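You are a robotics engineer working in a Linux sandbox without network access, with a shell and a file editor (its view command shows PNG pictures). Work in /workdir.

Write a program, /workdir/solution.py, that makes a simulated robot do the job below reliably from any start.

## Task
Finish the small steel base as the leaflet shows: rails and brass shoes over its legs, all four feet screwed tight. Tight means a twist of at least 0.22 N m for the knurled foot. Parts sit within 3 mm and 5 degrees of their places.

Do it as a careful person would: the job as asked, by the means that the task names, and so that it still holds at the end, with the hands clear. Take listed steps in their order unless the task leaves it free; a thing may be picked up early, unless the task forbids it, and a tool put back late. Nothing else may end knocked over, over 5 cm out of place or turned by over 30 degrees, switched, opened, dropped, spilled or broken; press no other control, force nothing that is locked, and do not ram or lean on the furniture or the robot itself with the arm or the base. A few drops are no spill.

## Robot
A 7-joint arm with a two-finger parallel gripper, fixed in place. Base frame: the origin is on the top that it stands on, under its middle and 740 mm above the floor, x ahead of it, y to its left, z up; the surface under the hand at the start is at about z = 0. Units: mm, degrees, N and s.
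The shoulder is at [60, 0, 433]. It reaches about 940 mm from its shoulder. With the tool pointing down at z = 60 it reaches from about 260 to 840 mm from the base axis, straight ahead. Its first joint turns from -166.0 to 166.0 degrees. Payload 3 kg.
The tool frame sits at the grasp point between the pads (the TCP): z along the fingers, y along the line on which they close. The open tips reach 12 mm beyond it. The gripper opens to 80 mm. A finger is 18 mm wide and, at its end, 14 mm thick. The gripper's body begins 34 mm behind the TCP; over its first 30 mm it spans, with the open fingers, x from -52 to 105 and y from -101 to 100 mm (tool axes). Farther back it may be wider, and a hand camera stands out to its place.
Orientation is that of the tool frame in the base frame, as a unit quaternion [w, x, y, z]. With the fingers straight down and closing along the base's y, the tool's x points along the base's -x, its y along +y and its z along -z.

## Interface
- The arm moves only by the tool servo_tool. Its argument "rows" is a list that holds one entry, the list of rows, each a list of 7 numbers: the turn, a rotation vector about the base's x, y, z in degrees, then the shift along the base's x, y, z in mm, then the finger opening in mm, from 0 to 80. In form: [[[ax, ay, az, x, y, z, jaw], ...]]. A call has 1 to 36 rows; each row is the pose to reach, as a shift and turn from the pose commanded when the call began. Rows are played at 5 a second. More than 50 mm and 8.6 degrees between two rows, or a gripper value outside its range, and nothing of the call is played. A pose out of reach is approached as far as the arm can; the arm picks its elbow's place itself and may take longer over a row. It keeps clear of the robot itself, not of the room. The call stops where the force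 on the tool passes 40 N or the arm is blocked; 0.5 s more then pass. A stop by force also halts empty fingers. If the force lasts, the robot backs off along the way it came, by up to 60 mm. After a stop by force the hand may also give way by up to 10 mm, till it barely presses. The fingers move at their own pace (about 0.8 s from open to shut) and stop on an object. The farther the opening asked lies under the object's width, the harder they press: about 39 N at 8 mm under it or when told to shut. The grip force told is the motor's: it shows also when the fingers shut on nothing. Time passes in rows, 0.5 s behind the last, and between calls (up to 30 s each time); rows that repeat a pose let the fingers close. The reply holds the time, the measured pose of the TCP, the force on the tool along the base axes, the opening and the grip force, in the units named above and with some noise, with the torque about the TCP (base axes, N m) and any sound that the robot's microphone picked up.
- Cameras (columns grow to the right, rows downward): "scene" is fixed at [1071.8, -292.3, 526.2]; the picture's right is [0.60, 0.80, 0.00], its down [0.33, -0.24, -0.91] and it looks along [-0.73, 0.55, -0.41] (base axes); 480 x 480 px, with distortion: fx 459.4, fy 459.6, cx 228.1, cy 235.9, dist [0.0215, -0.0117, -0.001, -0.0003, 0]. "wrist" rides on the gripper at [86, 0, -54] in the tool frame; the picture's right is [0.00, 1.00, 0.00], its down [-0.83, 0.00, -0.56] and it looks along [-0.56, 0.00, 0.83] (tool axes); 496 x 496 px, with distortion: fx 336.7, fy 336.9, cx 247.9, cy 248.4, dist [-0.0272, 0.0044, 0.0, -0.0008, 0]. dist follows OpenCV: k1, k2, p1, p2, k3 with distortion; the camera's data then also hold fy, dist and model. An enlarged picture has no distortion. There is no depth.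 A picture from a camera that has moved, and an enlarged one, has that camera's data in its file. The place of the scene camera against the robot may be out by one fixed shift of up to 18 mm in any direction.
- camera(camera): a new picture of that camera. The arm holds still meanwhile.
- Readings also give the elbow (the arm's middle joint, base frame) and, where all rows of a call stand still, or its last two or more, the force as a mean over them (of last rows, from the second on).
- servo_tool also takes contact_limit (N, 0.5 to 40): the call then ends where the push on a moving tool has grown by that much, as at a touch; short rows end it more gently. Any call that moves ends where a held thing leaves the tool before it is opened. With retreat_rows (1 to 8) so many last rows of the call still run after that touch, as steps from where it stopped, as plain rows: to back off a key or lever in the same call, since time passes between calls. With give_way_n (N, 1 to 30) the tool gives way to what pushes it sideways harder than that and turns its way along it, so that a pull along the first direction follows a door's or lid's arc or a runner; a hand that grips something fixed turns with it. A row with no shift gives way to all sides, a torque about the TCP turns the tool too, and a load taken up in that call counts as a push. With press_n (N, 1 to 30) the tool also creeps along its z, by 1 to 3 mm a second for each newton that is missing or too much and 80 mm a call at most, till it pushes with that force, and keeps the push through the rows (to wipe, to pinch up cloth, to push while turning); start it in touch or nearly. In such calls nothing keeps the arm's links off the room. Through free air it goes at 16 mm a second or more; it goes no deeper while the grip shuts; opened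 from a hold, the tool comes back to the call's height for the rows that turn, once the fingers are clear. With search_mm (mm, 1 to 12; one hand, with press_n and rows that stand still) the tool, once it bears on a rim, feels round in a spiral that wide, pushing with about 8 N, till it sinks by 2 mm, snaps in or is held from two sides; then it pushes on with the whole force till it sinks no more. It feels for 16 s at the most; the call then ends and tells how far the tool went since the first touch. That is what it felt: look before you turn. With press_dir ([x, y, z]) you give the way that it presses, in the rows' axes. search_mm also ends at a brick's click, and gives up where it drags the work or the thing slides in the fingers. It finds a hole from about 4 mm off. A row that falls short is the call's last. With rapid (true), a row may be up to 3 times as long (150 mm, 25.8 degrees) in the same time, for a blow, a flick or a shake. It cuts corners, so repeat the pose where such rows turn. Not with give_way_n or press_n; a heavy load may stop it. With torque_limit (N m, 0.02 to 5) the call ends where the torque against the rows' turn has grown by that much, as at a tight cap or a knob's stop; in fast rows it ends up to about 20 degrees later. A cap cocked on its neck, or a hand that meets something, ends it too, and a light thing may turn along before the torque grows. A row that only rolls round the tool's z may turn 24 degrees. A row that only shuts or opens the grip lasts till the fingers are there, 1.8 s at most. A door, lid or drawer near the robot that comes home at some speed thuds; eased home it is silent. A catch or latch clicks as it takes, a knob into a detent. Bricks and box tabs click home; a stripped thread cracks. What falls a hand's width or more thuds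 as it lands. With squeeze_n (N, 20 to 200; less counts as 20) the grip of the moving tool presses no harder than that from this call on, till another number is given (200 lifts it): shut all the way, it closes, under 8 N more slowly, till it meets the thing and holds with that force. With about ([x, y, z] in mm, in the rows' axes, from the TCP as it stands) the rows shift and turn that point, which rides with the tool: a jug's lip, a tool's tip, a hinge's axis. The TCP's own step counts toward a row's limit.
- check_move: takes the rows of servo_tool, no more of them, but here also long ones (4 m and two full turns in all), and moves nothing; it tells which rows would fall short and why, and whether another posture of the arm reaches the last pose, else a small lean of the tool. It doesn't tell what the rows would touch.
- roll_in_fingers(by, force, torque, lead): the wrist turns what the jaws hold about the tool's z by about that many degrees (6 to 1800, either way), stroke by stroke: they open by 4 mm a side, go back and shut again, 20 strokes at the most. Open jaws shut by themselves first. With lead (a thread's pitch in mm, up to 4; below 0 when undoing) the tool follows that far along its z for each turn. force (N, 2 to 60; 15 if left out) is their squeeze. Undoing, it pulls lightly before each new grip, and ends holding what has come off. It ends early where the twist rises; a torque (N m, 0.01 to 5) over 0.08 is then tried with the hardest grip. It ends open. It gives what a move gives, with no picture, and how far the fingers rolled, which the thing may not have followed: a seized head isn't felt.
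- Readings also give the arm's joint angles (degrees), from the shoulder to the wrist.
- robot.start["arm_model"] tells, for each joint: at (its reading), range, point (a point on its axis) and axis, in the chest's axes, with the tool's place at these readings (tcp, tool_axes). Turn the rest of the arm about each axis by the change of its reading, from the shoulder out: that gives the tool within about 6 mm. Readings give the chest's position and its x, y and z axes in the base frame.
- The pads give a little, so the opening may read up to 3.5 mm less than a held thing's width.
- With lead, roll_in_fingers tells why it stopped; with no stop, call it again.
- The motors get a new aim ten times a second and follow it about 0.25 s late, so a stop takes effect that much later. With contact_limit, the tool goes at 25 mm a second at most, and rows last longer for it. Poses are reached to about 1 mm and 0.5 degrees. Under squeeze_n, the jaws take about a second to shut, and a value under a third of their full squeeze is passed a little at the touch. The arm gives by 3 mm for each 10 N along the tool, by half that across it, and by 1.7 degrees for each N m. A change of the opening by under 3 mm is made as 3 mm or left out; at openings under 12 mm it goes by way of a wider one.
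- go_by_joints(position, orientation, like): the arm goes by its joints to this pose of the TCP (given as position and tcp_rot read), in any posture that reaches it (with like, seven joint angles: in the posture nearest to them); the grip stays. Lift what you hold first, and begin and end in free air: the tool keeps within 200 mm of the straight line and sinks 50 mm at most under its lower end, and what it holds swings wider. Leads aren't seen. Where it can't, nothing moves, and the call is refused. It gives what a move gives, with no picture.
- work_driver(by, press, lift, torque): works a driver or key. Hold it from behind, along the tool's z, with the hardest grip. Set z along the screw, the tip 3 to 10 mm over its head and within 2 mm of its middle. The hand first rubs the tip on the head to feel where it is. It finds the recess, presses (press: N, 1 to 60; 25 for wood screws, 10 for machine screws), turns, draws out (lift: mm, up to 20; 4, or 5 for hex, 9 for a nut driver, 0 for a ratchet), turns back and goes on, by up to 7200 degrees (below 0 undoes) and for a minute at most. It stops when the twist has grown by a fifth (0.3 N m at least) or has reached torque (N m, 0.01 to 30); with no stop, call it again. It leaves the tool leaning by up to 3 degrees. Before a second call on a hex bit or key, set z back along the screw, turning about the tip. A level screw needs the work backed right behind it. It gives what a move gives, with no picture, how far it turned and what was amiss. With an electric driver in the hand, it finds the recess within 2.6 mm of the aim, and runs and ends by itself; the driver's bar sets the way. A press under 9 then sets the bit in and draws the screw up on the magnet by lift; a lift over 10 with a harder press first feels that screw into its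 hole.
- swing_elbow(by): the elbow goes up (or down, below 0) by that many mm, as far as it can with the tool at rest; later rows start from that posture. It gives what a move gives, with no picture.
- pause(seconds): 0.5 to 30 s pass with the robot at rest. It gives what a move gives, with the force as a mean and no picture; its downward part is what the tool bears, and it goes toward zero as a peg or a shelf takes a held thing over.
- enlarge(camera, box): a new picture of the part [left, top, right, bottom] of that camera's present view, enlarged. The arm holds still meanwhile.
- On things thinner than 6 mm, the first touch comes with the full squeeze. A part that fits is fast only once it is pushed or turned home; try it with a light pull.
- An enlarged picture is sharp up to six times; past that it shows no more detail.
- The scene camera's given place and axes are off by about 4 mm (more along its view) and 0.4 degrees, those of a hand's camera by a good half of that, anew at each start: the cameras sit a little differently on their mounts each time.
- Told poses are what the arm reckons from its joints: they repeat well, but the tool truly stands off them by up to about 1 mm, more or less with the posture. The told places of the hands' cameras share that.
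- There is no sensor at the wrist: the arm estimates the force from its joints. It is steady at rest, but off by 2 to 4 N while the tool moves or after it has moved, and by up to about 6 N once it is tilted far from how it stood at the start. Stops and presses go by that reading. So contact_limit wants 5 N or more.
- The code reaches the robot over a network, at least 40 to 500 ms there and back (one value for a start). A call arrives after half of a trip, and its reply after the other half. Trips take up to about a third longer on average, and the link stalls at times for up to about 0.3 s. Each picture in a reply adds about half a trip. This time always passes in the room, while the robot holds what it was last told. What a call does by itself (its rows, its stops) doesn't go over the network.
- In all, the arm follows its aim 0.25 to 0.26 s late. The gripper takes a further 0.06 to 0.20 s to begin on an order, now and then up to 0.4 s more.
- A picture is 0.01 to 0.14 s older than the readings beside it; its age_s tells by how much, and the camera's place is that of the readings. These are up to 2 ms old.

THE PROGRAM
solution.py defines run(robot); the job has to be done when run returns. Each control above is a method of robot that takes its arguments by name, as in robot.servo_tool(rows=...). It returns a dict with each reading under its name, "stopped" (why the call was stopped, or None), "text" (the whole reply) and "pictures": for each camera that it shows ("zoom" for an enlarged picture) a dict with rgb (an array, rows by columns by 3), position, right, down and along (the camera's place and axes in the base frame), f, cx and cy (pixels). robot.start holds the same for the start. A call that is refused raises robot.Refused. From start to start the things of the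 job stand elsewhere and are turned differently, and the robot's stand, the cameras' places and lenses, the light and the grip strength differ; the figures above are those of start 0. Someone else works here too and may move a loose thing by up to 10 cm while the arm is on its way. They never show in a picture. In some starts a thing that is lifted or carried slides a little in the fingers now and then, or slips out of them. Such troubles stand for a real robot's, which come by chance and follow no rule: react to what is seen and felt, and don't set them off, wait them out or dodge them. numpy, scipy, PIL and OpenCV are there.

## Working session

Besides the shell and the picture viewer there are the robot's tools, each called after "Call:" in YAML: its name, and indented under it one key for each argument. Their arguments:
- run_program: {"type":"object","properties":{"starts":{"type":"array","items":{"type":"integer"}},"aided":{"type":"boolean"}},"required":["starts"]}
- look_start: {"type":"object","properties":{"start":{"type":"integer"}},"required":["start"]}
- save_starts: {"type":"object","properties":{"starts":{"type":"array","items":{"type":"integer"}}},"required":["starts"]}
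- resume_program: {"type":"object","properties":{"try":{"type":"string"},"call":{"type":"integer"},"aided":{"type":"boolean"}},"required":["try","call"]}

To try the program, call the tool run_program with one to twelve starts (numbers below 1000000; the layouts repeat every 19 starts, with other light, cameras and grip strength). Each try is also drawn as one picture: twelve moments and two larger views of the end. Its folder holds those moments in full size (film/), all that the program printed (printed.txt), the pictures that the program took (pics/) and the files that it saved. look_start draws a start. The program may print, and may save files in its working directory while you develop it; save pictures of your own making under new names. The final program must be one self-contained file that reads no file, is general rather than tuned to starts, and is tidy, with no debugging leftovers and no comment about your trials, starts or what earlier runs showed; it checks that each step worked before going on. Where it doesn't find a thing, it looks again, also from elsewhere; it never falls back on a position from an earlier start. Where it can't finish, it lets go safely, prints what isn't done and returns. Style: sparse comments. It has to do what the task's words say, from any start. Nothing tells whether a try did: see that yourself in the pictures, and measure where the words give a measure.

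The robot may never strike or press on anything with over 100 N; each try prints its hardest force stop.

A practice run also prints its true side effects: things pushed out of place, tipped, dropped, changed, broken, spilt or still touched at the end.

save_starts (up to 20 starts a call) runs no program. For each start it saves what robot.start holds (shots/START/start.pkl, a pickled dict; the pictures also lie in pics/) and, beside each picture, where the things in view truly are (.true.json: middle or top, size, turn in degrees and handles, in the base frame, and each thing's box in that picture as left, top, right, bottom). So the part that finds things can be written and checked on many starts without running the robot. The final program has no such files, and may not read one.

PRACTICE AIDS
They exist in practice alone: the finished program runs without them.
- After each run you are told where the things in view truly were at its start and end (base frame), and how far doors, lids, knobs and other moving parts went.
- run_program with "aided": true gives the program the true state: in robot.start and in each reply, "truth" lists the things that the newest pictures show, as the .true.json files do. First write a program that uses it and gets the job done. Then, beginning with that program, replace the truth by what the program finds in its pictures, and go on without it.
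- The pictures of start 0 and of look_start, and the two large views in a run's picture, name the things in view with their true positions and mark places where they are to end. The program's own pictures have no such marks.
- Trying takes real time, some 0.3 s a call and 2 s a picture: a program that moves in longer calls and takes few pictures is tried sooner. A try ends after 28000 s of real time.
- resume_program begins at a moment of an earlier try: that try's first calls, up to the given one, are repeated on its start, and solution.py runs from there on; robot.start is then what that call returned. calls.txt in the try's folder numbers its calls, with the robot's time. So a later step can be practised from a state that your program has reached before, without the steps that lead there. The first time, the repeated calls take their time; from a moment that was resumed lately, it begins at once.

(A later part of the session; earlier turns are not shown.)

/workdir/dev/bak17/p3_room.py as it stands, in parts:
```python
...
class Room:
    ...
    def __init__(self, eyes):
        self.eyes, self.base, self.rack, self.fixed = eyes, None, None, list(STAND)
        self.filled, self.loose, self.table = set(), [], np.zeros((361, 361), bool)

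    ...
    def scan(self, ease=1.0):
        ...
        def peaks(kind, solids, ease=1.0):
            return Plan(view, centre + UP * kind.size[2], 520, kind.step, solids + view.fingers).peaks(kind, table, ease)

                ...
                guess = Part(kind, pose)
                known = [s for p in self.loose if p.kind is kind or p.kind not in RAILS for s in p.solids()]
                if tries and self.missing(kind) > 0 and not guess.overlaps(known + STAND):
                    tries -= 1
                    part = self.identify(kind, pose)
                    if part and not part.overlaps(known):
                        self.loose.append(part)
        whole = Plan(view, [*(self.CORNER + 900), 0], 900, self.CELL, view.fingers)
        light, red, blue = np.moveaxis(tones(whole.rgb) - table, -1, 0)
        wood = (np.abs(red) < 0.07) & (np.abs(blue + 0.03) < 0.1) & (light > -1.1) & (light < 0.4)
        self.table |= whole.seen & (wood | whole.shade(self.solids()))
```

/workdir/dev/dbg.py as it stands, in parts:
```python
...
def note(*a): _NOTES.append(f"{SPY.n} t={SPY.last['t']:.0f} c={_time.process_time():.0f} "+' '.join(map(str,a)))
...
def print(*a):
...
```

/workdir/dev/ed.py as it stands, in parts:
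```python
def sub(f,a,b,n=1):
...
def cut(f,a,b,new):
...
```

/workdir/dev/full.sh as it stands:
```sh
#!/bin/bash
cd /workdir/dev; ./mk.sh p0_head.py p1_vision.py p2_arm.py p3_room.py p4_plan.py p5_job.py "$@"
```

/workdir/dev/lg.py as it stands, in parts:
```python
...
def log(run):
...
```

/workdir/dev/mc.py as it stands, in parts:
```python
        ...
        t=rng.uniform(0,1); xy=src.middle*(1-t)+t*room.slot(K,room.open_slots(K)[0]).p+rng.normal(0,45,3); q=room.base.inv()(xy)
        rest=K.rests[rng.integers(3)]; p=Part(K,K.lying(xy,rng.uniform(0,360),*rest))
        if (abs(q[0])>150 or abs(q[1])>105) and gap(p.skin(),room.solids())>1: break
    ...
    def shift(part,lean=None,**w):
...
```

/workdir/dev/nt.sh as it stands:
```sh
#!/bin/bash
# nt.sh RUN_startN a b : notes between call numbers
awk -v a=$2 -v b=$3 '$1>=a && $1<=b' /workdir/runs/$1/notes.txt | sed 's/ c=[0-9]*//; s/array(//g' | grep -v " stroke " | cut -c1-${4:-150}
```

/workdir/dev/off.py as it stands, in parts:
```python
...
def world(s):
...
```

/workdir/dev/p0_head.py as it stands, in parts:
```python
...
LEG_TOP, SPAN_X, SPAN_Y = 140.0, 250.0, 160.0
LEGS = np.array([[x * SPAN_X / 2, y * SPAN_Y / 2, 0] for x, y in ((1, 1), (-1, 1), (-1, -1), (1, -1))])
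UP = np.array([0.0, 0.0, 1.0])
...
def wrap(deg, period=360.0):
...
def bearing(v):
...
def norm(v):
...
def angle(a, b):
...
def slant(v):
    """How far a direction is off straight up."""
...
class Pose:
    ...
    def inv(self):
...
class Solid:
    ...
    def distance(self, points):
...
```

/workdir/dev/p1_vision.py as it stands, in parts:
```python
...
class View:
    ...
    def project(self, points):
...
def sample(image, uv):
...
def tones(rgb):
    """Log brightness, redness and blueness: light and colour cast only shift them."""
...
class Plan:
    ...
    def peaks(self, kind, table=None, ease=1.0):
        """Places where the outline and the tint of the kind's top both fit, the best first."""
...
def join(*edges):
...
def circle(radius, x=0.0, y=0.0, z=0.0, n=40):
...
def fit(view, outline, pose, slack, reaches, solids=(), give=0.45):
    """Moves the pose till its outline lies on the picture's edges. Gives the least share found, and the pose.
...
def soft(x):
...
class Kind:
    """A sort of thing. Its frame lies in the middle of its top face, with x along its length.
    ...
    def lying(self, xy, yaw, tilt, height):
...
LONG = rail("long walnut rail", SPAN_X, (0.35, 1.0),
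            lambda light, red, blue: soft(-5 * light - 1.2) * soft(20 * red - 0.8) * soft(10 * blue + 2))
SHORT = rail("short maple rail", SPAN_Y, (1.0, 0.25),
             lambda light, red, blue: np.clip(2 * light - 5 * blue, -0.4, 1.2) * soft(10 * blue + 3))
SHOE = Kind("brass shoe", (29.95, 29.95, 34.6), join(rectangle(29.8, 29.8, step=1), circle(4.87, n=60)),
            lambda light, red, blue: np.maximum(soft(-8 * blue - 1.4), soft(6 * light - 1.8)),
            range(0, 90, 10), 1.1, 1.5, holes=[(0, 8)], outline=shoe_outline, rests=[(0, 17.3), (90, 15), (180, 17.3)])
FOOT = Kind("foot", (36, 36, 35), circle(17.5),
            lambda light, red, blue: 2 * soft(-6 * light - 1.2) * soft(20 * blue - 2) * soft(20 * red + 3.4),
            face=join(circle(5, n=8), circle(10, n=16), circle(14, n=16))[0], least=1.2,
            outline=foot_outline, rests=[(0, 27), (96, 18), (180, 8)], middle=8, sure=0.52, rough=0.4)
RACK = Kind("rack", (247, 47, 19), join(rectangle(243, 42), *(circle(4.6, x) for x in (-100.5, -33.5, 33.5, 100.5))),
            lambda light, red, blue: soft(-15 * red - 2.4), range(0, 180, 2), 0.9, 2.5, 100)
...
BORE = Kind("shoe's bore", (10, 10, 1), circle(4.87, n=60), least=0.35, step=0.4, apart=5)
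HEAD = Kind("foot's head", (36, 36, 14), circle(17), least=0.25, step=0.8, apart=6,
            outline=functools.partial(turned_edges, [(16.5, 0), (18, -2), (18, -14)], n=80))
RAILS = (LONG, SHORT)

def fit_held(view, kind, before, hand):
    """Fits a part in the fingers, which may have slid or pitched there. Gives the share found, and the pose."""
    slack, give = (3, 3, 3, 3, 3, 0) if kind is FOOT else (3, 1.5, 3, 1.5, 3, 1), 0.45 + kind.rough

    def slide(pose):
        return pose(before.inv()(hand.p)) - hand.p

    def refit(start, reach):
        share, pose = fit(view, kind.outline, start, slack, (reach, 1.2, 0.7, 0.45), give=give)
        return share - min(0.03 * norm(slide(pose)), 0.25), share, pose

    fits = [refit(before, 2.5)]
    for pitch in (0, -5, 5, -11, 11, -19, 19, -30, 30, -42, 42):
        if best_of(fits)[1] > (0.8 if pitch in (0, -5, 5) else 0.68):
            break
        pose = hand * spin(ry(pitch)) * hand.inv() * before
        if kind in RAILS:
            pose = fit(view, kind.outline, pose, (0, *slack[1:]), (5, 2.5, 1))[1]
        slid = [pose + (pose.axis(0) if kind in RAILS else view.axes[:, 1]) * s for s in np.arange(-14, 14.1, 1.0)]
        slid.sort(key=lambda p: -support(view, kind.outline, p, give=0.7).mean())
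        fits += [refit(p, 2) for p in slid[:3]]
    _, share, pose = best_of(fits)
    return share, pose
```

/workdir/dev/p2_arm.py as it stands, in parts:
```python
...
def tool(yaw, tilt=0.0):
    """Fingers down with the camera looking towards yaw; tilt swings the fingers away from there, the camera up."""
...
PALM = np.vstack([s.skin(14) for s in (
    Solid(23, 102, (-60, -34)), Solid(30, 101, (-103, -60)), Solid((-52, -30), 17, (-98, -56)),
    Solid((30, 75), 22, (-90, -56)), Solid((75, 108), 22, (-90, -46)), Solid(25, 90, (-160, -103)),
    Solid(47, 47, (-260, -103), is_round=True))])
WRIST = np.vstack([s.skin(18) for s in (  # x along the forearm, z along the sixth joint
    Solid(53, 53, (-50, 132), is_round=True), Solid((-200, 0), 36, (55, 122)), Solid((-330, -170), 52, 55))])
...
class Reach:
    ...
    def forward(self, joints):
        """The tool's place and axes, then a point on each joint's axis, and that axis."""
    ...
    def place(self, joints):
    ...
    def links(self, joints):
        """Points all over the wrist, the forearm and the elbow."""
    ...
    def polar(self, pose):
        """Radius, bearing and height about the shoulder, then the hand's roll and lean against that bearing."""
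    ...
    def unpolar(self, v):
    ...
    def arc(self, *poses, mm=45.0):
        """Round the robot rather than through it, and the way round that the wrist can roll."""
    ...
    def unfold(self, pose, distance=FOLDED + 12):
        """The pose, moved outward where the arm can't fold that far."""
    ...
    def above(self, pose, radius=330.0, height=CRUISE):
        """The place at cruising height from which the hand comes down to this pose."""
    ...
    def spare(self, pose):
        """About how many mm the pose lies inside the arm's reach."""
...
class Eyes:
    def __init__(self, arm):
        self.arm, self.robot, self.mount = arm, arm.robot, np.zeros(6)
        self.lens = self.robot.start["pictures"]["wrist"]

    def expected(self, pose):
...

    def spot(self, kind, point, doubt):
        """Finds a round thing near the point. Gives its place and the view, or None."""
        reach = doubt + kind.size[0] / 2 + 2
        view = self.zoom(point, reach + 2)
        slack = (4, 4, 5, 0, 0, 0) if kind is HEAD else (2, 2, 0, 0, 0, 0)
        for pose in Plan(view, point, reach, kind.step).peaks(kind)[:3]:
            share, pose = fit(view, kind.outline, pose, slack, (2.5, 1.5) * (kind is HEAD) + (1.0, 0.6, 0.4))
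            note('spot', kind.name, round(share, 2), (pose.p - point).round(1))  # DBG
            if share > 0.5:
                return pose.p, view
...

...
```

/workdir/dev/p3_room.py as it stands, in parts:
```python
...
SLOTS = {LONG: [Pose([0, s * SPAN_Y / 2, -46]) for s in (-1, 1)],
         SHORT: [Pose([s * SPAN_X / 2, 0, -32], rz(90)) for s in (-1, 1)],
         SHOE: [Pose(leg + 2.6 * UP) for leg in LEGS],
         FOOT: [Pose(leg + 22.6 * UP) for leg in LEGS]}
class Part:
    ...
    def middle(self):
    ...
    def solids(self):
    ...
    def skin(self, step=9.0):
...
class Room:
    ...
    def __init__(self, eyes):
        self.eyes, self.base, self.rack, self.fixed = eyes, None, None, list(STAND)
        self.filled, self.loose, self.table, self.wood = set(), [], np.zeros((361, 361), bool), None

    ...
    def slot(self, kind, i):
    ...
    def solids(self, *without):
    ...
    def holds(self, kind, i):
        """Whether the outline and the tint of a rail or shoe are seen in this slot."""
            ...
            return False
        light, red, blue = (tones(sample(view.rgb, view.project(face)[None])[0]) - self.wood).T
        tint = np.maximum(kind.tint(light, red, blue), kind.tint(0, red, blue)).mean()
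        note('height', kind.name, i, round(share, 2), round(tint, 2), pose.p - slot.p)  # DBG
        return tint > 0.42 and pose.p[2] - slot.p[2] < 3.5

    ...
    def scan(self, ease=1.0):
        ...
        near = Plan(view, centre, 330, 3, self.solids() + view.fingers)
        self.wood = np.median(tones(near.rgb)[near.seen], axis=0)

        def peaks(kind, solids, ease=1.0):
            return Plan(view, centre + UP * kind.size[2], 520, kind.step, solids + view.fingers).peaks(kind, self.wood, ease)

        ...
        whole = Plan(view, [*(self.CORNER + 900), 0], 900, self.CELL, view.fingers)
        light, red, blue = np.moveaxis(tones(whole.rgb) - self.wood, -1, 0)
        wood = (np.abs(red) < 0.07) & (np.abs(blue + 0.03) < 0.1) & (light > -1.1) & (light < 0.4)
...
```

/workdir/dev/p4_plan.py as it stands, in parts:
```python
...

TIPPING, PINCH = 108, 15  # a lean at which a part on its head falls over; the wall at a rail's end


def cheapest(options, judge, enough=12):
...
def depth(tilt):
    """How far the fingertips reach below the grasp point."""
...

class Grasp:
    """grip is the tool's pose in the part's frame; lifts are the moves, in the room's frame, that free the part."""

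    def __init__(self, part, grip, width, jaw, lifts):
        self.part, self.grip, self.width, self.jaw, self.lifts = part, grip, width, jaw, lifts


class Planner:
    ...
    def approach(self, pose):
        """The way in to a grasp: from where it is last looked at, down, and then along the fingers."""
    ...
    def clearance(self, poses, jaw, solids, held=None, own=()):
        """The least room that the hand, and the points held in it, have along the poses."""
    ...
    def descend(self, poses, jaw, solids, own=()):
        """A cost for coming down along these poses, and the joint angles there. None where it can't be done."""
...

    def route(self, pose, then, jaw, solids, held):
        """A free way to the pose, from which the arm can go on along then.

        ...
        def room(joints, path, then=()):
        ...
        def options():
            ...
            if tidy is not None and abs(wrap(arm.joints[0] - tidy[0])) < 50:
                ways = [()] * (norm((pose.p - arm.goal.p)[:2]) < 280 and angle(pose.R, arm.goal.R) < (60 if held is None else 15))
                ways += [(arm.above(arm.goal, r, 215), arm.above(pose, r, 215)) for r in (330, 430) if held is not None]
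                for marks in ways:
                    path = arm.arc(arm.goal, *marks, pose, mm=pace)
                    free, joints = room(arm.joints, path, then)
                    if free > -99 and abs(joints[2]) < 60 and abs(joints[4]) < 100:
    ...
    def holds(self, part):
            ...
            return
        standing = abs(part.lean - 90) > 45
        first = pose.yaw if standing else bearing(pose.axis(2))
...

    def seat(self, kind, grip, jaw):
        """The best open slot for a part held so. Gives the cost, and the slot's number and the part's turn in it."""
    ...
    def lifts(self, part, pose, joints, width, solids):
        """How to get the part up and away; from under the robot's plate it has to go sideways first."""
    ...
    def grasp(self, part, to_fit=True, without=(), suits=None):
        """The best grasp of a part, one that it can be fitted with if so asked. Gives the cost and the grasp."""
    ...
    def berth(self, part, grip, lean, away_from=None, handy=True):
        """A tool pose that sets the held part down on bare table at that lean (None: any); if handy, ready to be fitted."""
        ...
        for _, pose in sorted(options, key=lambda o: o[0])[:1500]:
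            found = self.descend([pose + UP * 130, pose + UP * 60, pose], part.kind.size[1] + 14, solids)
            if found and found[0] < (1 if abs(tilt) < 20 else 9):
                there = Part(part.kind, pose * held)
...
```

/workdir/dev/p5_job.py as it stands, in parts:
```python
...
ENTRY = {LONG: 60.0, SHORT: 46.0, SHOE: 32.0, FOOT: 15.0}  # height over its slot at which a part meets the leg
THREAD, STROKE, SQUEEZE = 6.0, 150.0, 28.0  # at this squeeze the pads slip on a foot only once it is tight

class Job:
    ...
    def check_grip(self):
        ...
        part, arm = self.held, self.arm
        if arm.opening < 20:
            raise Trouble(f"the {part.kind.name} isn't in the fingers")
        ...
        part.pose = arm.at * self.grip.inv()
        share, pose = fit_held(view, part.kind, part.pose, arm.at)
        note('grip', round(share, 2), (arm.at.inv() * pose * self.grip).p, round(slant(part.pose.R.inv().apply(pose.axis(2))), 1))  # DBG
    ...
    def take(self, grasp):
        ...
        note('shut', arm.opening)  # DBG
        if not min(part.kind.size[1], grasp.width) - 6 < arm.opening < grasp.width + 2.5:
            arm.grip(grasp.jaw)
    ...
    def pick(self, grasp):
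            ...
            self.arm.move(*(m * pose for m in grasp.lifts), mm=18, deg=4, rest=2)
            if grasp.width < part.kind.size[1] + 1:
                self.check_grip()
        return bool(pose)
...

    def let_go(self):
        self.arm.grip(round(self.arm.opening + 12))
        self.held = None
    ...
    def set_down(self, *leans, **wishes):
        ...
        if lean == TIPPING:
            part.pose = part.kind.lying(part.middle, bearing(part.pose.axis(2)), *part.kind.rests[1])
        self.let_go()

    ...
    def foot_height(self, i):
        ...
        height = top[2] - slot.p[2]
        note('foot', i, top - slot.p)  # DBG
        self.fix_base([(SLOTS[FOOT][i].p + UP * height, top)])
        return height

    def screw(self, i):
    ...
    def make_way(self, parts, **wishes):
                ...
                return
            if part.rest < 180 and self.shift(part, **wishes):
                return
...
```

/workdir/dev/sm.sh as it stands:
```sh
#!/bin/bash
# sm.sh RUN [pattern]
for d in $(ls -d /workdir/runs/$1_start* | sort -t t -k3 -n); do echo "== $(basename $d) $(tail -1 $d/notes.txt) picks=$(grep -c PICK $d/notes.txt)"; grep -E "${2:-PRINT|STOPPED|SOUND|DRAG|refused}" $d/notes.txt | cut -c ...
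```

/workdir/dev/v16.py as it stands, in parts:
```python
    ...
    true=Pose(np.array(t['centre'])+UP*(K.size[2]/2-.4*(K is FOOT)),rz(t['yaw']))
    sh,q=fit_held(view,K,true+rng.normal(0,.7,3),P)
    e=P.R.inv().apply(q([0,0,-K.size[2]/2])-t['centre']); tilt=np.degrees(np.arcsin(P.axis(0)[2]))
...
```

```bash
cd /workdir/dev; cat sp.py; for s in 58 60 70 73; do echo == $s; grep -n "passed its limit" ../runs/022_start$s/spy.txt | cut -c1-420; done; ./sm.sh 022 "PRINT.*(missed|where it|met some)" 110 | grep -B1 PRINT
```

```text
import sys,re
run=sys.argv[1]; L=open(f'/workdir/runs/{run}/spy.txt').read().split('\n')
for a in sys.argv[2:]:
    a,b=(a.split('-')*2)[:2]
    for l in L[int(a)-1:int(b)]:
        l=re.sub(r' ; (mean force|moment|finger_force): [^;]*',' ',l); l=re.sub(r'(position|tcp_rot|wrist_force|joint angles|opening): ','',l).replace('servo_tool','sv').replace(', ',',').replace('  ',' ').replace('; the commanded pose is now the measured one','')
        print(l[:330])
== 58
545:545 servo_tool {'contact_limit': 6} rows=7 | t: 934.4 ; position: [402.6, -14.0, 164.5] ; tcp_rot: [-0.117, -0.382, 0.915, -0.054] ; wrist_force: [1.5, 0.3, 2.4] ; moment: [0.12, 0.0, 0.0] ; opening: 34.0 ; finger_force: 40.0 ; joint angles: [-8.7, 7.5, 6.9, 157.8, -27.1, 27.2, -21.4] ; stops so far: 1, the hardest at 40 N ; stopped in row 7: the force on the tool passed its limit at 40 N (the readings are from a
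== 60
398:398 servo_tool {} rows=2 | t: 913.5 ; position: [170.2, 294.8, 159.0] ; tcp_rot: [0.0, 0.905, -0.426, -0.001] ; wrist_force: [-5.2, -5.4, 7.0] ; moment: [0.32, -0.33, 0.08] ; opening: 34.4 ; finger_force: 25.5 ; joint angles: [37.8, 6.0, 25.0, 169.0, -23.0, 6.1, -44.0] ; stops so far: 1, the hardest at 40 N ; stopped in row 2: the force on the tool passed its limit at 40 N (the readings are from after the stop); 
== 70
345:345 servo_tool {'contact_limit': 6} rows=7 | t: 672.7 ; position: [376.4, -94.8, 162.0] ; tcp_rot: [-0.001, -0.001, 1.0, -0.003] ; wrist_force: [1.3, -0.8, -0.4] ; moment: [0.12, 0.3, 0.03] ; opening: 34.0 ; finger_force: 42.3 ; joint angles: [-5.0, 5.6, -10.0, 167.3, 5.5, 7.2, -20.4] ; stops so far: 1, the hardest at 42 N ; stopped in row 7: the force on the tool passed its limit at 42 N (the readings are from a
== 73
216:216 servo_tool {'contact_limit': 7} rows=27 | t: 413.1 ; position: [27.2, -239.4, 28.0] ; tcp_rot: [-0.022, 0.964, 0.249, 0.086] ; wrist_force: [-1.3, 0.0, -0.5] ; moment: [-0.01, -0.24, -0.09] ; opening: 56.3 ; finger_force: 0.1 ; joint angles: [-91.8, 37.7, 4.1, 149.8, 112.9, 7.1, -50.6] ; stops so far: 1, the hardest at 40 N ; stopped in row 22: the force on the tool passed its limit at 40 N (the readings are 
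217:217 servo_tool {'contact_limit': 6} rows=6 | t: 414.0 ; position: [27.2, -239.3, 27.8] ; tcp_rot: [-0.022, 0.964, 0.249, 0.086] ; wrist_force: [-1.2, 0.1, 0.3] ; moment: [-0.06, -0.13, 0.02] ; opening: 56.3 ; finger_force: 0.0 ; joint angles: [-91.7, 37.7, 4.1, 149.8, 112.9, 7.1, -50.6] ; stops so far: 2, the hardest at 40 N ; stopped in row 2: the force on the tool passed its limit at 40 N (the readings are from
== 022_start58 878 t=1442 c=80 real 1712 picks=15
656 t=1103 PRINT the fingers missed the foot; looking again
== 022_start60 817 t=1655 c=86 real 1975 picks=15
224 t=550 PRINT the fingers missed the brass shoe; looking again
== 022_start63 398 t=838 c=67 real 741 picks=16
86 t=163 PRINT the long walnut rail isn't where it was; looking again
366 t=767 PRINT the fingers missed the brass shoe; looking again
398 t=838 PRINT the fingers missed the brass shoe; looking again
== 022_start64 924 t=1735 c=111 real 1864 picks=21
823 t=1597 PRINT the foot isn't where it was; looking again
887 t=1681 PRINT the fingers missed the foot; looking again
924 t=1735 PRINT the fingers missed the foot; looking again
--
== 022_start67 838 t=1525 c=78 real 1850 picks=17
61 t=94 PRINT the foot isn't where it was; looking again
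--
== 022_start73 833 t=1385 c=81 real 1680 picks=16
218 t=415 PRINT the fingers met something on the way to the short maple rail; looking again
--
== 022_start75 797 t=1311 c=64 real 1554 picks=16
157 t=293 PRINT the short maple rail isn't where it was; looking again
```

```bash
cd /workdir/dev; cat > r2.py <<'EOF'
from off import *
def probe(s,j,jaw):
    job=world(s); arm=job.arm; j=np.array(j,float); P=arm.place(j); L=arm.links(j); S=job.room.solids(*job.room.loose)
    print('tcp',P.p,'roll',arm.polar(P)[3].round(),'spare',round(arm.spare(P)))
    for name,pts in (('wrist',L[:len(WRIST)]),('elbow',L[len(WRIST):]),('palm',P(PALM))):
        d=[(round(s.distance(pts).min()),i,pts[s.distance(pts).argmin()]) for i,s in enumerate(S)]; print(' ',name,sorted(d,key=lambda a:a[0])[:2])
    _,_,piv,h=arm.forward(j); print('  pivots',piv[[1,3,5]].round().tolist())
probe(16,[-91.8, 37.7, 4.1, 149.8, 112.9, 7.1, -50.6],56)
probe(3,[37.8, 6.0, 25.0, 169.0, -23.0, 6.1, -44.0],34)
probe(13,[-5.0, 5.6, -10.0, 167.3, 5.5, 7.2, -20.4],34)
EOF
python3 r2.py; python3 sp.py 022_start73 211-219 | cut -c1-200; python3 sp.py 022_start60 394-399 | cut -c1-190; ls ../runs/022_start73/film | head -20
```

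```text
tcp [  27. -239.   28.] roll -53.0 spare 67
  wrist [(76, 9, array([  89., -359.,  195.])), (119, 8, array([  75., -371.,  186.]))]
  elbow [(139, 3, array([ -42., -204.,  590.])), (143, 4, array([  69., -202.,  595.]))]
  palm [(17, 0, array([  -5., -142.,   92.])), (18, 1, array([  -8., -142.,   66.]))]
  pivots [[60.0, 0.0, 433.0], [58.0, -258.0, 633.0], [76.0, -290.0, 242.0]]
tcp [170. 295. 159.] roll 60.0 spare 31
  wrist [(69, 4, array([104., 142., 529.])), (72, 3, array([104., 142., 529.]))]
  elbow [(154, 4, array([128.,  84., 671.])), (157, 3, array([ 88., 104., 673.]))]
  palm [(52, 13, array([183., 290., 192.])), (93, 0, array([106., 212., 193.]))]
  pivots [[60.0, 0.0, 433.0], [124.0, 94.0, 739.0], [164.0, 207.0, 366.0]]
tcp [376. -95. 162.] roll 17.0 spare 52
  wrist [(89, 4, array([217., -59., 531.])), (147, 3, array([207., -89., 531.]))]
  elbow [(154, 4, array([166., -13., 672.])), (171, 3, array([123., -93., 679.]))]
  palm [(56, 15, array([388., -88., 196.])), (73, 9, array([ 388., -197.,  197.]))]
  pivots [[60.0, 0.0, 433.0], [170.0, -24.0, 740.0], [294.0, -64.0, 369.0]]
211 sv {} rows=13 | t: 404.7 ; [95.2,-436.1,203.3] ; [-0.033,0.92,0.381,0.079] ; [0.5,-0.2,-0.3] ; moment: [-0.04,0.03,-0.16] ; 56.3 ; [-68.9,10.4,-16.9,144.3,18.9,33.7,32.8]
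212 enlarge {'camera': 'wrist','box': [192,10,300,118]} rows= | 4.48 times; it has an f,cx and cy of its own
213 sv {} rows=13 | t: 408.0 ; [25.3,-242.4,76.9] ; [-0.022,0.964,0.249,0.086] ; [0.0,-1.5,1.0] ; moment: [0.07,-0.03,0.05] ; 56.3 ; [-97.7,25.7,10.7,159.4,91.4,4.5,-28.4]
214 check_move {} rows=5 | every row is in reach
215 camera {'camera': 'wrist'} rows= | taken
216 sv {'contact_limit': 7} rows=27 | t: 413.1 ; [27.2,-239.4,28.0] ; [-0.022,0.964,0.249,0.086] ; [-1.3,0.0,-0.5] ; 56.3 ; [-91.8,37.7,4.1,149.8,112.9,7.1,-50.6] ; stops so far: 1,the hardest at 40 N
217 sv {'contact_limit': 6} rows=6 | t: 414.0 ; [27.2,-239.3,27.8] ; [-0.022,0.964,0.249,0.086] ; [-1.2,0.1,0.3] ; 56.3 ; [-91.7,37.7,4.1,149.8,112.9,7.1,-50.6] ; stops so far: 2,the hardest at 40 N ;
218 sv {} rows=4 | t: 415.4 ; [23.3,-241.1,77.4] ; [-0.022,0.965,0.249,0.085] ; [0.4,-1.0,-0.7] ; 56.3 ; [-99.8,25.8,12.3,159.5,91.4,3.7,-29.0] ; stops so far: 2,the hardest at 40 N
219 sv {} rows=2 | t: 416.3 ; [23.4,-241.2,77.1] ; [-0.022,0.964,0.249,0.086] ; [0.5,-0.9,-0.7] ; moment: [0.1,0.02,-0.06] ; 56.3 ; [-99.8,25.8,12.2,159.5,91.5,3.7,-29.1] ; stops so far: 2,the hardest
394 sv {} rows=2 | t: 905.6 ; [170.6,295.3,157.8] ; [0.001,-0.338,0.941,0.0] ; [0.8,-3.8,-1.6] ; 34.4 ; [54.7,5.5,11.2,169.5,-12.6,5.1,38.8]
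395 sv {} rows=9 | t: 908.4 ; [170.2,295.7,159.4] ; [-0.001,0.996,0.087,-0.001] ; [-0.3,0.3,0.1] ; 48.4 ; [25.0,7.1,35.2,168.1,-32.7,7.2,-97.6]
396 sv {'squeeze_n': 28.0} rows=4 | t: 910.4 ; [170.5,294.7,159.3] ; [0.0,0.997,0.083,-0.002] ; [-0.7,-2.4,0.4] ; moment: [0.03,-0.03,0.13] ; 34.4 ; [25.0,7.0,35.2,168.2,-32.4,7.4,-97.3]
397 sv {} rows=2 | t: 911.7 ; [170.4,294.8,159.3] ; [0.0,0.984,-0.178,-0.002] ; [-0.4,-1.5,-7.9] ; 34.4 ; [30.8,6.3,30.8,168.7,-26.7,6.6,-71.5]
398 sv {} rows=2 | t: 913.5 ; [170.2,294.8,159.0] ; [0.0,0.905,-0.426,-0.001] ; [-5.2,-5.4,7.0] ; 34.4 ; [37.8,6.0,25.0,169.0,-23.0,6.1,-44.0] ; stops so far: 1,the hardest at 40 N ; stopped
399 sv {} rows=2 | t: 914.8 ; [170.0,294.8,158.3] ; [-0.001,0.905,-0.426,-0.001] ; [-7.1,-4.8,9.0] ; moment: [0.01,-0.06,0.14] ; 34.2 ; [38.0,6.1,24.6,169.0,-23.5,6.0,-43.8] ; stops so far: 
00_0s.png
01_39s.png
02_95s.png
03_142s.png
04_228s.png
05_323s.png
06_502s.png
07_690s.png
08_852s.png
09_995s.png
10_1228s.png
11_1385s.png
```

```bash
cd /workdir/dev; ./nt.sh 022_start73 205 250 150 | grep -E "PICK|locate|identify short|shut"; python3 - <<'EOF'
from lg import *
L=log('022_start73')
for n in sorted(L):
    if 205<n<245 and L[n]['tag']=='wide': print(n,[(t['centre'],t['yaw']) for t in L[n]['truth'] if 'short' in t['name']])
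for r,n0,k in (('58',656,'foot'),('60',224,'shoe')):
    L=log('022_start'+r); a=max(n for n in L if n<n0); b=[n for n in sorted(L) if n>n0 and L[n]['tag']=='wide'][1]
    for n in (a,b): print(r,n,[t['centre'] for t in L[n]['truth'] if k in t['name'] and t['centre'][2]<40])
EOF
./nt.sh 022_start58 645 656 | grep -E "PICK|shut|locate"; ./nt.sh 022_start60 214 224 | grep -E "PICK|shut|locate"; ./nt.sh 022_start67 705 735 200| grep -vE "spot"
```

```text
212 t=405 PICK short maple rail [  31. -239.    7.] 0 grip [0. 0. 1.] tilt 10 jaw 58 lifts 2
215 t=408 locate short maple rail 0.93 [-1.1  0.8  0.9]
228 t=431 identify short maple rail [0.02] [  17. -226.    7.] 0
229 t=431 identify short maple rail [0.88] [  -2. -287.    7.] 0
239 t=449 PICK short maple rail [  -2. -287.    7.] 0 grip [12.  0.  1.] tilt 10 jaw 58 lifts 2
242 t=453 locate short maple rail 0.85 [-1.6  0.6  0. ]
244 t=460 shut 43.5
215 [([389.0, -495.0, 101.0], -135.0), ([28.0, -238.0, 7.0], -151.0)]
224 [([389.0, -495.0, 101.0], -135.0), ([-4.0, -286.0, 7.0], -151.0)]
227 [([389.0, -495.0, 101.0], -135.0), ([-4.0, -286.0, 7.0], -151.0)]
242 [([389.0, -495.0, 101.0], -135.0), ([-4.0, -286.0, 7.0], -151.0)]
58 651 [[222.0, 122.0, 18.0]]
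58 665 [[214.0, 134.0, 13.0]]
60 220 [[459.0, 106.0, 17.0], [249.0, 158.0, 17.0], [336.0, 178.0, 17.0]]
60 233 [[382.0, 114.0, 17.0], [249.0, 158.0, 17.0], [336.0, 178.0, 17.0]]
646 t=1076 PICK foot [222. 122.  27.] 1 grip [ 0. -0. -5.] tilt 7 jaw 50 lifts 2
651 t=1085 locate foot 0.83 [ 0.3  0.1 -0. ]
654 t=1097 shut 21.9
215 t=529 PICK brass shoe [459. 106.  17.] 0 grip [ 0.  0. -8.] tilt 0 jaw 44 lifts 2
220 t=536 locate brass shoe 0.78 [ 0.4 -0.2 -0.7]
222 t=546 shut 0.0
708 t=1300 locate foot 0.69 [-2.1 -0.8  0.9]
710 t=1309 shut 34.6
712 t=1312 grip 0.85 [ 0.32 -0.5  -0.96] 1.7
713 t=1319 swing refused [  19.   -8.  -22.  153.   89.   31. -128.] [-106.   54.   79.  155.  -67.    7.  -16.] it found no way there; nothing moved
719 t=1330 SLOT 0 180 [[-0.2, -0.6,  0.1])]
723 t=1336 grip 0.89 [-0.   -0.51  0.13] 1.6
724 t=1339 over [ 0.13  0.16 20.27] -0.26
725 t=1340 sink 5.5 [ 0.18 -0.3 ]
726 t=1342 sink 5.1 [-0.02 -0.5 ]
728 t=1351 sink 0.6 [-0.62 -0.7 ]
729 t=1351 grip 0.64 [ 0.51  0.11 -0.31] 0.2
729 t=1351 entered 5.4 0.2
731 t=1358 route 5 14 (6, True, 5)
733 t=1367 swing off [-15.  -1.  23. 128.   0.  53. -39.] [  8.  -1.   0. 128.   0.  53. -39.]
```

```bash
cd /workdir/dev; cat > /tmp/e6.py <<'EOF'
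import sys; sys.path.insert(0,'/workdir/dev')
from ed import *
# A
sub('p1_vision.py','rests=[(0, 27), (96, 18), (180, 8)]','rests=[(0, 27), (96, 18), (55, 18), (180, 8)]')
# B
sub('p1_vision.py','def fit_held(view, kind, before, hand):','def fit_held(view, kind, before, hand, solids):')
cut('p1_vision.py','    def slide(pose):','    fits = [refit(before','''    def refit(start, reach):
        share, pose = fit(view, kind.outline, start, slack, (reach, 1.2, 0.7, 0.45), solids, give)
        slide = norm(pose(before.inv()(hand.p)) - hand.p)
        return share - min(0.03 * slide, 0.25) - 0.004 * angle(pose.R, before.R), share, pose

''')
sub('p5_job.py','fit_held(view, part.kind, part.pose, arm.at)','fit_held(view, part.kind, part.pose, arm.at, self.room.solids(part) if part.kind is FOOT else ())')
# C
cut('p1_vision.py','HEAD = Kind(','RAILS = ','''HEAD = Kind("foot's head", (36, 36, 14), circle(17), lambda light, red, blue: soft(10 * blue), least=0.25, step=0.8, apart=6,
            face=FOOT.face, outline=functools.partial(turned_edges, [(16.5, 0), (18, -2), (18, -14)], n=80))
''')
sub('p2_arm.py','''        self.lens = self.robot.start["pictures"]["wrist"]
''','''        self.lens, self.wood = self.robot.start["pictures"]["wrist"], None
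''')
sub('p2_arm.py','''    def spot(self, kind, point, doubt):''','''    def tint(self, kind, view, points):
        """How much these points look like the kind, against the table's wood and in whatever light."""
        light, red, blue = (tones(sample(view.rgb, view.project(points)[None])[0]) - self.wood).T
        return np.maximum(kind.tint(light, red, blue), kind.tint(0, red, blue)).mean()

    def spot(self, kind, point, doubt):''')
sub('p2_arm.py','''(pose.p - point).round(1))  # DBG
            if share > 0.5:''','''(pose.p - point).round(1), kind.tint and round(self.tint(kind, view, pose(kind.face)), 2))  # DBG
            if share > 0.5 and (not kind.tint or self.tint(kind, view, pose(kind.face)) > 0.42):''')
sub('p3_room.py','''        light, red, blue = (tones(sample(view.rgb, view.project(face)[None])[0]) - self.wood).T
        tint = np.maximum(kind.tint(light, red, blue), kind.tint(0, red, blue)).mean()
''','''        tint = self.eyes.tint(kind, view, face)
''')
sub('p3_room.py','self.filled, self.loose, self.table, self.wood = set(), [], np.zeros((361, 361), bool), None','self.filled, self.loose, self.table = set(), [], np.zeros((361, 361), bool)')
sub('p3_room.py','        self.wood = np.median(','        table = self.eyes.wood = np.median(')
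sub('p3_room.py','peaks(kind, self.wood, ease)','peaks(kind, table, ease)')
sub('p3_room.py','tones(whole.rgb) - self.wood','tones(whole.rgb) - table')
sub('p5_job.py','''        note('foot', i, top - slot.p)  # DBG
''','''        note('foot', i, top - slot.p)  # DBG
        if not -4 < height < THREAD + 9:
            return None
''')
# D
sub('p5_job.py','''        if not min(part.kind.size[1], grasp.width) - 6 < arm.opening < grasp.width + 2.5:''','''        if not (grasp.width - 6 if grasp.square else EMPTY) < arm.opening < grasp.width + 2.5:''')
sub('p5_job.py','''            if grasp.width < part.kind.size[1] + 1:
''','''            if grasp.square:
''')
sub('p5_job.py','arm.opening < 20','arm.opening < EMPTY',0)
sub('p5_job.py','''THREAD, STROKE''','''EMPTY = 9.0  # shut fingers that are open less than this hold nothing
THREAD, STROKE''')
sub('p5_job.py','''    def let_go(self):
        self.arm.grip(round(self.arm.opening + 12))''','''    def let_go(self, jaw=0):
        self.arm.grip(max(round(self.arm.opening + 12), jaw))''')
sub('p5_job.py','''*part.kind.rests[1])
        self.let_go()''','''*part.kind.rests[1])
        self.let_go(0 if part.kind in RAILS else 62)''')
sub('p4_plan.py','''    """grip is the tool's pose in the part's frame; lifts are the moves, in the room's frame, that free the part."""

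    def __init__(self, part, grip, width, jaw, lifts):
        self.part, self.grip, self.width, self.jaw, self.lifts = part, grip, width, jaw, lifts
''','''    """grip is the tool's pose in the part's frame; lifts are the moves, in the room's frame, that free the part."""

    def __init__(self, part, grip, width, jaw, lifts):
        self.part, self.grip, self.width, self.jaw, self.lifts = part, grip, width, jaw, lifts
        self.square = askance(part.kind, grip) < 8
''')
sub('p4_plan.py','''class Grasp:''','''def askance(kind, grip):
    """How far the fingers close off square to the part's sides; a part taken askance turns between them."""
    y = grip.axis(1)
    return max(np.degrees(np.arcsin(min(abs(y[2]), 1))), 0 if kind is FOOT else abs(wrap(bearing(y), 90)))


class Grasp:''')
cut('p4_plan.py','        standing = abs(part.lean - 90) > 45','    def seat(self','''        standing, skin = abs(part.lean - 90) > 55, part.skin(4)
        first = pose.yaw if standing else bearing(pose.axis(2))
        floor = RACK.size[2] * (kind is FOOT and part.middle[2] > 29)
        height = part.middle[2] + standing * (9.3 if kind is SHOE else 3 * (part.lean < 45))
        for yaw, tilt in itertools.product(range(0, 360, 15), (0, 7, -7, 15, -15, 24, -24, 33, 42, 49, 56)):
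            R = tool(first + yaw, tilt)
            span = (skin - part.middle) @ R.apply([0, 1, 0])
            point = part.middle + R.apply([0, (span.max() + span.min()) / 2, 0])
            point[2] = max(height, floor + depth(tilt) + 2.2)
            grip = pose.inv() * Pose(point, R)
            axis, off = grip.R.inv().apply(UP), askance(kind, grip)
            askew, limit = slant(-axis), 58 if axis[0] < 0 else 44 if kind is FOOT else 35
            cost = abs(tilt) / 6 + min(askew, 180 - askew) / 4 + min(off / 4, 11) * (off > 8) + 6 * (off > 8 and not standing)
            for back in (0, 6)[:1 + (not floor and (tilt > 30 or part.lean < 15))]:
                width = np.ptp(span) if off > 8 else kind.size[1]
                yield cost + back, Pose(point, R) * Pose([0, 0, -back]), round(width), askew < limit and off < 8

''')
sub('p4_plan.py','''pose], part.kind.size[1] + 14, solids)
            if found and found[0] < (1''','''pose], 62, solids)
            if found and found[0] < (1''')
sub('p5_job.py','''            if part.rest < 180 and self.shift(part, **wishes):''','''            if part.rest == 55 and self.shift(part, 0, **wishes) or part.rest < 180 and self.shift(part, **wishes):''')
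# F
sub('p4_plan.py','''                ways = [()] * (norm((pose.p - arm.goal.p)[:2]) < 280 and angle(pose.R, arm.goal.R) < (60 if held is None else 15))
                ways += [(arm.above(arm.goal, r, 215), arm.above(pose, r, 215)) for r in (330, 430) if held is not None]
                for marks in ways:
                    path = arm.arc(arm.goal, *marks, pose, mm=pace)
''','''                near = norm((pose.p - arm.goal.p)[:2]) < 280 and angle(pose.R, arm.goal.R) < (60 if held is None else 15)
                for path in [arm.arc(arm.goal, pose, mm=pace)] * near if held is None else self.carries(pose, near):
''')
sub('p4_plan.py','''    def route(self, pose''','''    def carries(self, pose, near):
        """Ways to carry a part to the pose, the best first: round the base, out of which nothing can be fetched."""
        arm, base = self.arm, self.room.base
        corners = [arm.unfold(arm.unpolar(np.r_[arm.polar(Pose(p))[:3], arm.polar(pose)[3:]]))
                   for p in base(np.sign(LEGS) * [180, 135, 0] + UP * (CARRY - LEG_TOP))]
        detours = [(), *((c,) for c in corners), *((corners[i], corners[i - k]) for i in range(4) for k in (1, 3))]
        ways = [()] * near + [(arm.above(arm.goal, radius, CARRY), *detour, arm.above(pose, radius, CARRY))
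                              for detour in detours for radius in (330, 430) if all(arm.spare(c) > 0 for c in detour)]

        def cost(path):
            points = base.inv()([p.p for p in [arm.goal, *path]])
            over = (np.abs(points[1:] + points[:-1])[:, :2] / 2 < (150, 105)).all(1)
            return np.linalg.norm(np.diff(points, axis=0), axis=1) @ (1 + 7 * over)

        return sorted((arm.arc(arm.goal, *marks, pose, mm=35) for marks in ways), key=cost)[:8]

    def route(self, pose''')
sub('p4_plan.py','''TIPPING, PINCH = 108, 15  # a lean at which a part on its head falls over; the wall at a rail's end
''','''TIPPING, PINCH = 108, 15  # a lean at which a part on its head falls over; the wall at a rail's end
CARRY = 215.0
''')
EOF
python3 /tmp/e6.py; ./full.sh; sed -i 's/fit_held(view,K,true+rng.normal(0,.7,3),P)/fit_held(view,K,true+rng.normal(0,.7,3),P,())/' v16.py; sed -i 's/rest=K.rests\[rng.integers(3)\]/rest=K.rests[rng.integers(len(K.rests))]/' mc.py; (timeout 560 python3 mc.py 2 100 > mc2.txt 2>&1 &); timeout 560 python3 mc.py 3 100 > mc3.txt 2>&1; cat mc2.txt mc3.txt | awk '{k=$2" "$3; r=$4; sub(/[0-9]+$/,"",r); n[k" "r]++} END{for(i in n) print i,n[i]}' | sort; grep -h FAIL mc2.txt mc3.txt
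```

```text
foot 0 FAIL 3
foot 0 direct 16
foot 0 shift 2
foot 180 shift 19
foot 55 FAIL 3
foot 55 direct 6
foot 55 shift 6
foot 96 FAIL 4
foot 96 direct 6
foot 96 shift 8
shoe 0 FAIL 6
shoe 0 direct 12
shoe 0 other 1
shoe 0 shift 5
shoe 180 shift 17
shoe 90 FAIL 5
shoe 90 direct 4
shoe 90 shift 17
3 shoe 90 FAIL q [  60. -157.] xy [360. 218.] yaw -14 base 47 stand 192 rack 10 3s
0 shoe 0 FAIL q [ -43. -117.] xy [257. 258.] yaw -55 base 4 stand 100 rack 114 4s
0 foot 96 FAIL q [ 177. -109.] xy [477. 266.] yaw -141 base 25 stand 200 rack 15 3s
11 foot 55 FAIL q [  66. -173.] xy [466. 202.] yaw 25 base 61 stand 200 rack 6 4s
9 shoe 90 FAIL q [ -72. -116.] xy [328. 259.] yaw 159 base 5 stand 163 rack 145 3s
9 foot 96 FAIL q [153. -90.] xy [553. 285.] yaw 10 base 4 stand 200 rack 34 4s
15 shoe 90 FAIL q [ -54. -167.] xy [346. 208.] yaw 165 base 56 stand 178 rack 123 11s
14 shoe 0 FAIL q [-165.  -57.] xy [624. 316.] yaw 69 base 8 stand 200 rack 200 6s
12 foot 0 FAIL q [179. -50.] xy [386.  67.] yaw -145 base 24 stand 200 rack 75 7s
9 shoe 0 FAIL q [ 159. -111.] xy [559. 264.] yaw -172 base 7 stand 200 rack 15 3s
0 shoe 90 FAIL q [155. 125.] xy [455. 500.] yaw -111 base 20 stand 200 rack 200 2s
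18 foot 0 FAIL q [164.  49.] xy [467.   8.] yaw -54 base 9 stand 200 rack 174 8s
6 foot 96 FAIL q [164. -79.] xy [447.  29.] yaw 72 base 2 stand 200 rack 45 4s
7 shoe 0 FAIL q [103. 113.] xy [555.   6.] yaw -113 base 2 stand 200 rack 200 5s
8 shoe 0 FAIL q [ 96. 117.] xy [563. -62.] yaw 83 base 4 stand 200 rack 200 5s
3 foot 55 FAIL q [ 142. -118.] xy [442. 257.] yaw 92 base 9 stand 200 rack 1 4s
11 shoe 90 FAIL q [ 145. -111.] xy [545. 264.] yaw -117 base 4 stand 200 rack 8 3s
9 foot 55 FAIL q [164.   9.] xy [564. 384.] yaw -127 base 7 stand 200 rack 133 5s
15 foot 0 FAIL q [175.  45.] xy [575. 420.] yaw 7 base 20 stand 200 rack 170 4s
0 shoe 0 FAIL q [ -91. -124.] xy [209. 251.] yaw -155 base 12 stand 58 rack 161 3s
5 foot 96 FAIL q [171. -94.] xy [329. -81.] yaw -131 base 15 stand 164 rack 30 2s
```

```bash
cd /workdir/dev; cat > mcw.py <<'EOF'
# why do these cases fail
from off import *
import re,collections
for l in sys.stdin:
    w=l.split(); s=int(w[0]); K=SHOE if w[1]=='shoe' else FOOT; rest=[r for r in K.rests if r[0]==int(w[2])][0]
    xy=[float(x) for x in re.findall(r'-?\d+\.',l.split('xy')[1].split(']')[0])]; yaw=float(l.split('yaw')[1].split()[0])
    job=world(s); room=job.room; pl=job.planner
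    room.filled={(k,i) for k in (LONG,SHORT,SHOE)[:2+(K is FOOT)] for i in range(len(SLOTS[k]))}
    p=Part(K,K.lying(xy,yaw,*rest)); room.loose=[p]; solids=room.solids(p); C=collections.Counter(); best=-99
    for cost,pose,width,fits in pl.holds(p):
        c=pl.clearance([pose],K.size[1],solids); best=max(best,c)
        if c<4: C['clear']+=1; continue
        if pl.clearance([pose],width+5,solids,own=p.solids())<4.5: C['jaw']+=1; continue
        if min(map(job.arm.spare,pl.approach(pose)))<=0: C['spare']+=1; continue
        if pl.clearance(pl.approach(pose),width+5,solids,own=p.solids())<4.5: C['way']+=1; continue
        f=pl.descend(pl.approach(pose),width+5,solids,p.solids())
        if not f: C['descend']+=1; continue
        if not pl.lifts(p,pose,f[1],width,solids): C['lifts']+=1; continue
        C['ok']+=1
        if C['ok']<3: C['berth']+=bool(pl.berth(p,p.pose.inv()*pose,p.rest))
    print(' '.join(w[:3]),l[l.index('q'):l.index('xy')],l[l.index('base'):].split('stand')[0],f'best {best:.0f}',dict(C),flush=True)
EOF
grep -h FAIL mc2.txt | python3 mcw.py > /tmp/w2.txt & grep -h FAIL mc3.txt | python3 mcw.py > /tmp/w3.txt; wait; cat /tmp/w2.txt /tmp/w3.txt | tr -d "'"
```

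```text
3 shoe 90 q [  60. -157.]  base 47  best 6 {clear: 358, jaw: 2}
0 shoe 0 q [ -43. -117.]  base 4  best 10 {clear: 515, descend: 1, spare: 12}
0 foot 96 q [ 177. -109.]  base 25  best 10 {clear: 349, jaw: 2, spare: 4, ok: 4, berth: 2, lifts: 1}
11 foot 55 q [  66. -173.]  base 61  best 4 {clear: 360}
9 shoe 90 q [ -72. -116.]  base 5  best 10 {clear: 343, spare: 14, jaw: 3}
9 foot 96 q [153. -90.]  base 4  best -3 {clear: 360}
15 shoe 90 q [ -54. -167.]  base 56  best 29 {clear: 294, descend: 7, way: 1, spare: 25, ok: 32, berth: 2, lifts: 1}
14 shoe 0 q [-165.  -57.]  base 8  best 13 {clear: 520, spare: 6, jaw: 2}
12 foot 0 q [179. -50.]  base 24  best 15 {clear: 501, spare: 11, descend: 8, way: 8}
9 shoe 0 q [ 159. -111.]  base 7  best 6 {clear: 525, jaw: 3}
0 shoe 90 q [155. 125.]  base 20  best 8 {clear: 342, spare: 17, jaw: 1}
18 foot 0 q [164.  49.]  base 9  best 11 {clear: 524, spare: 4}
6 foot 96 q [164. -79.]  base 2  best 2 {clear: 360}
7 shoe 0 q [103. 113.]  base 2  best 8 {clear: 525, way: 3}
8 shoe 0 q [ 96. 117.]  base 4  best 8 {clear: 522, way: 5, jaw: 1}
3 foot 55 q [ 142. -118.]  base 9  best 2 {clear: 360}
11 shoe 90 q [ 145. -111.]  base 4  best -2 {clear: 360}
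9 foot 55 q [164.   9.]  base 7  best 10 {clear: 350, jaw: 3, spare: 7}
15 foot 0 q [175.  45.]  base 20  best 21 {clear: 510, spare: 17, jaw: 1}
0 shoe 0 q [ -91. -124.]  base 12  best -3 {clear: 528}
5 foot 96 q [171. -94.]  base 15  best 2 {clear: 360}
```

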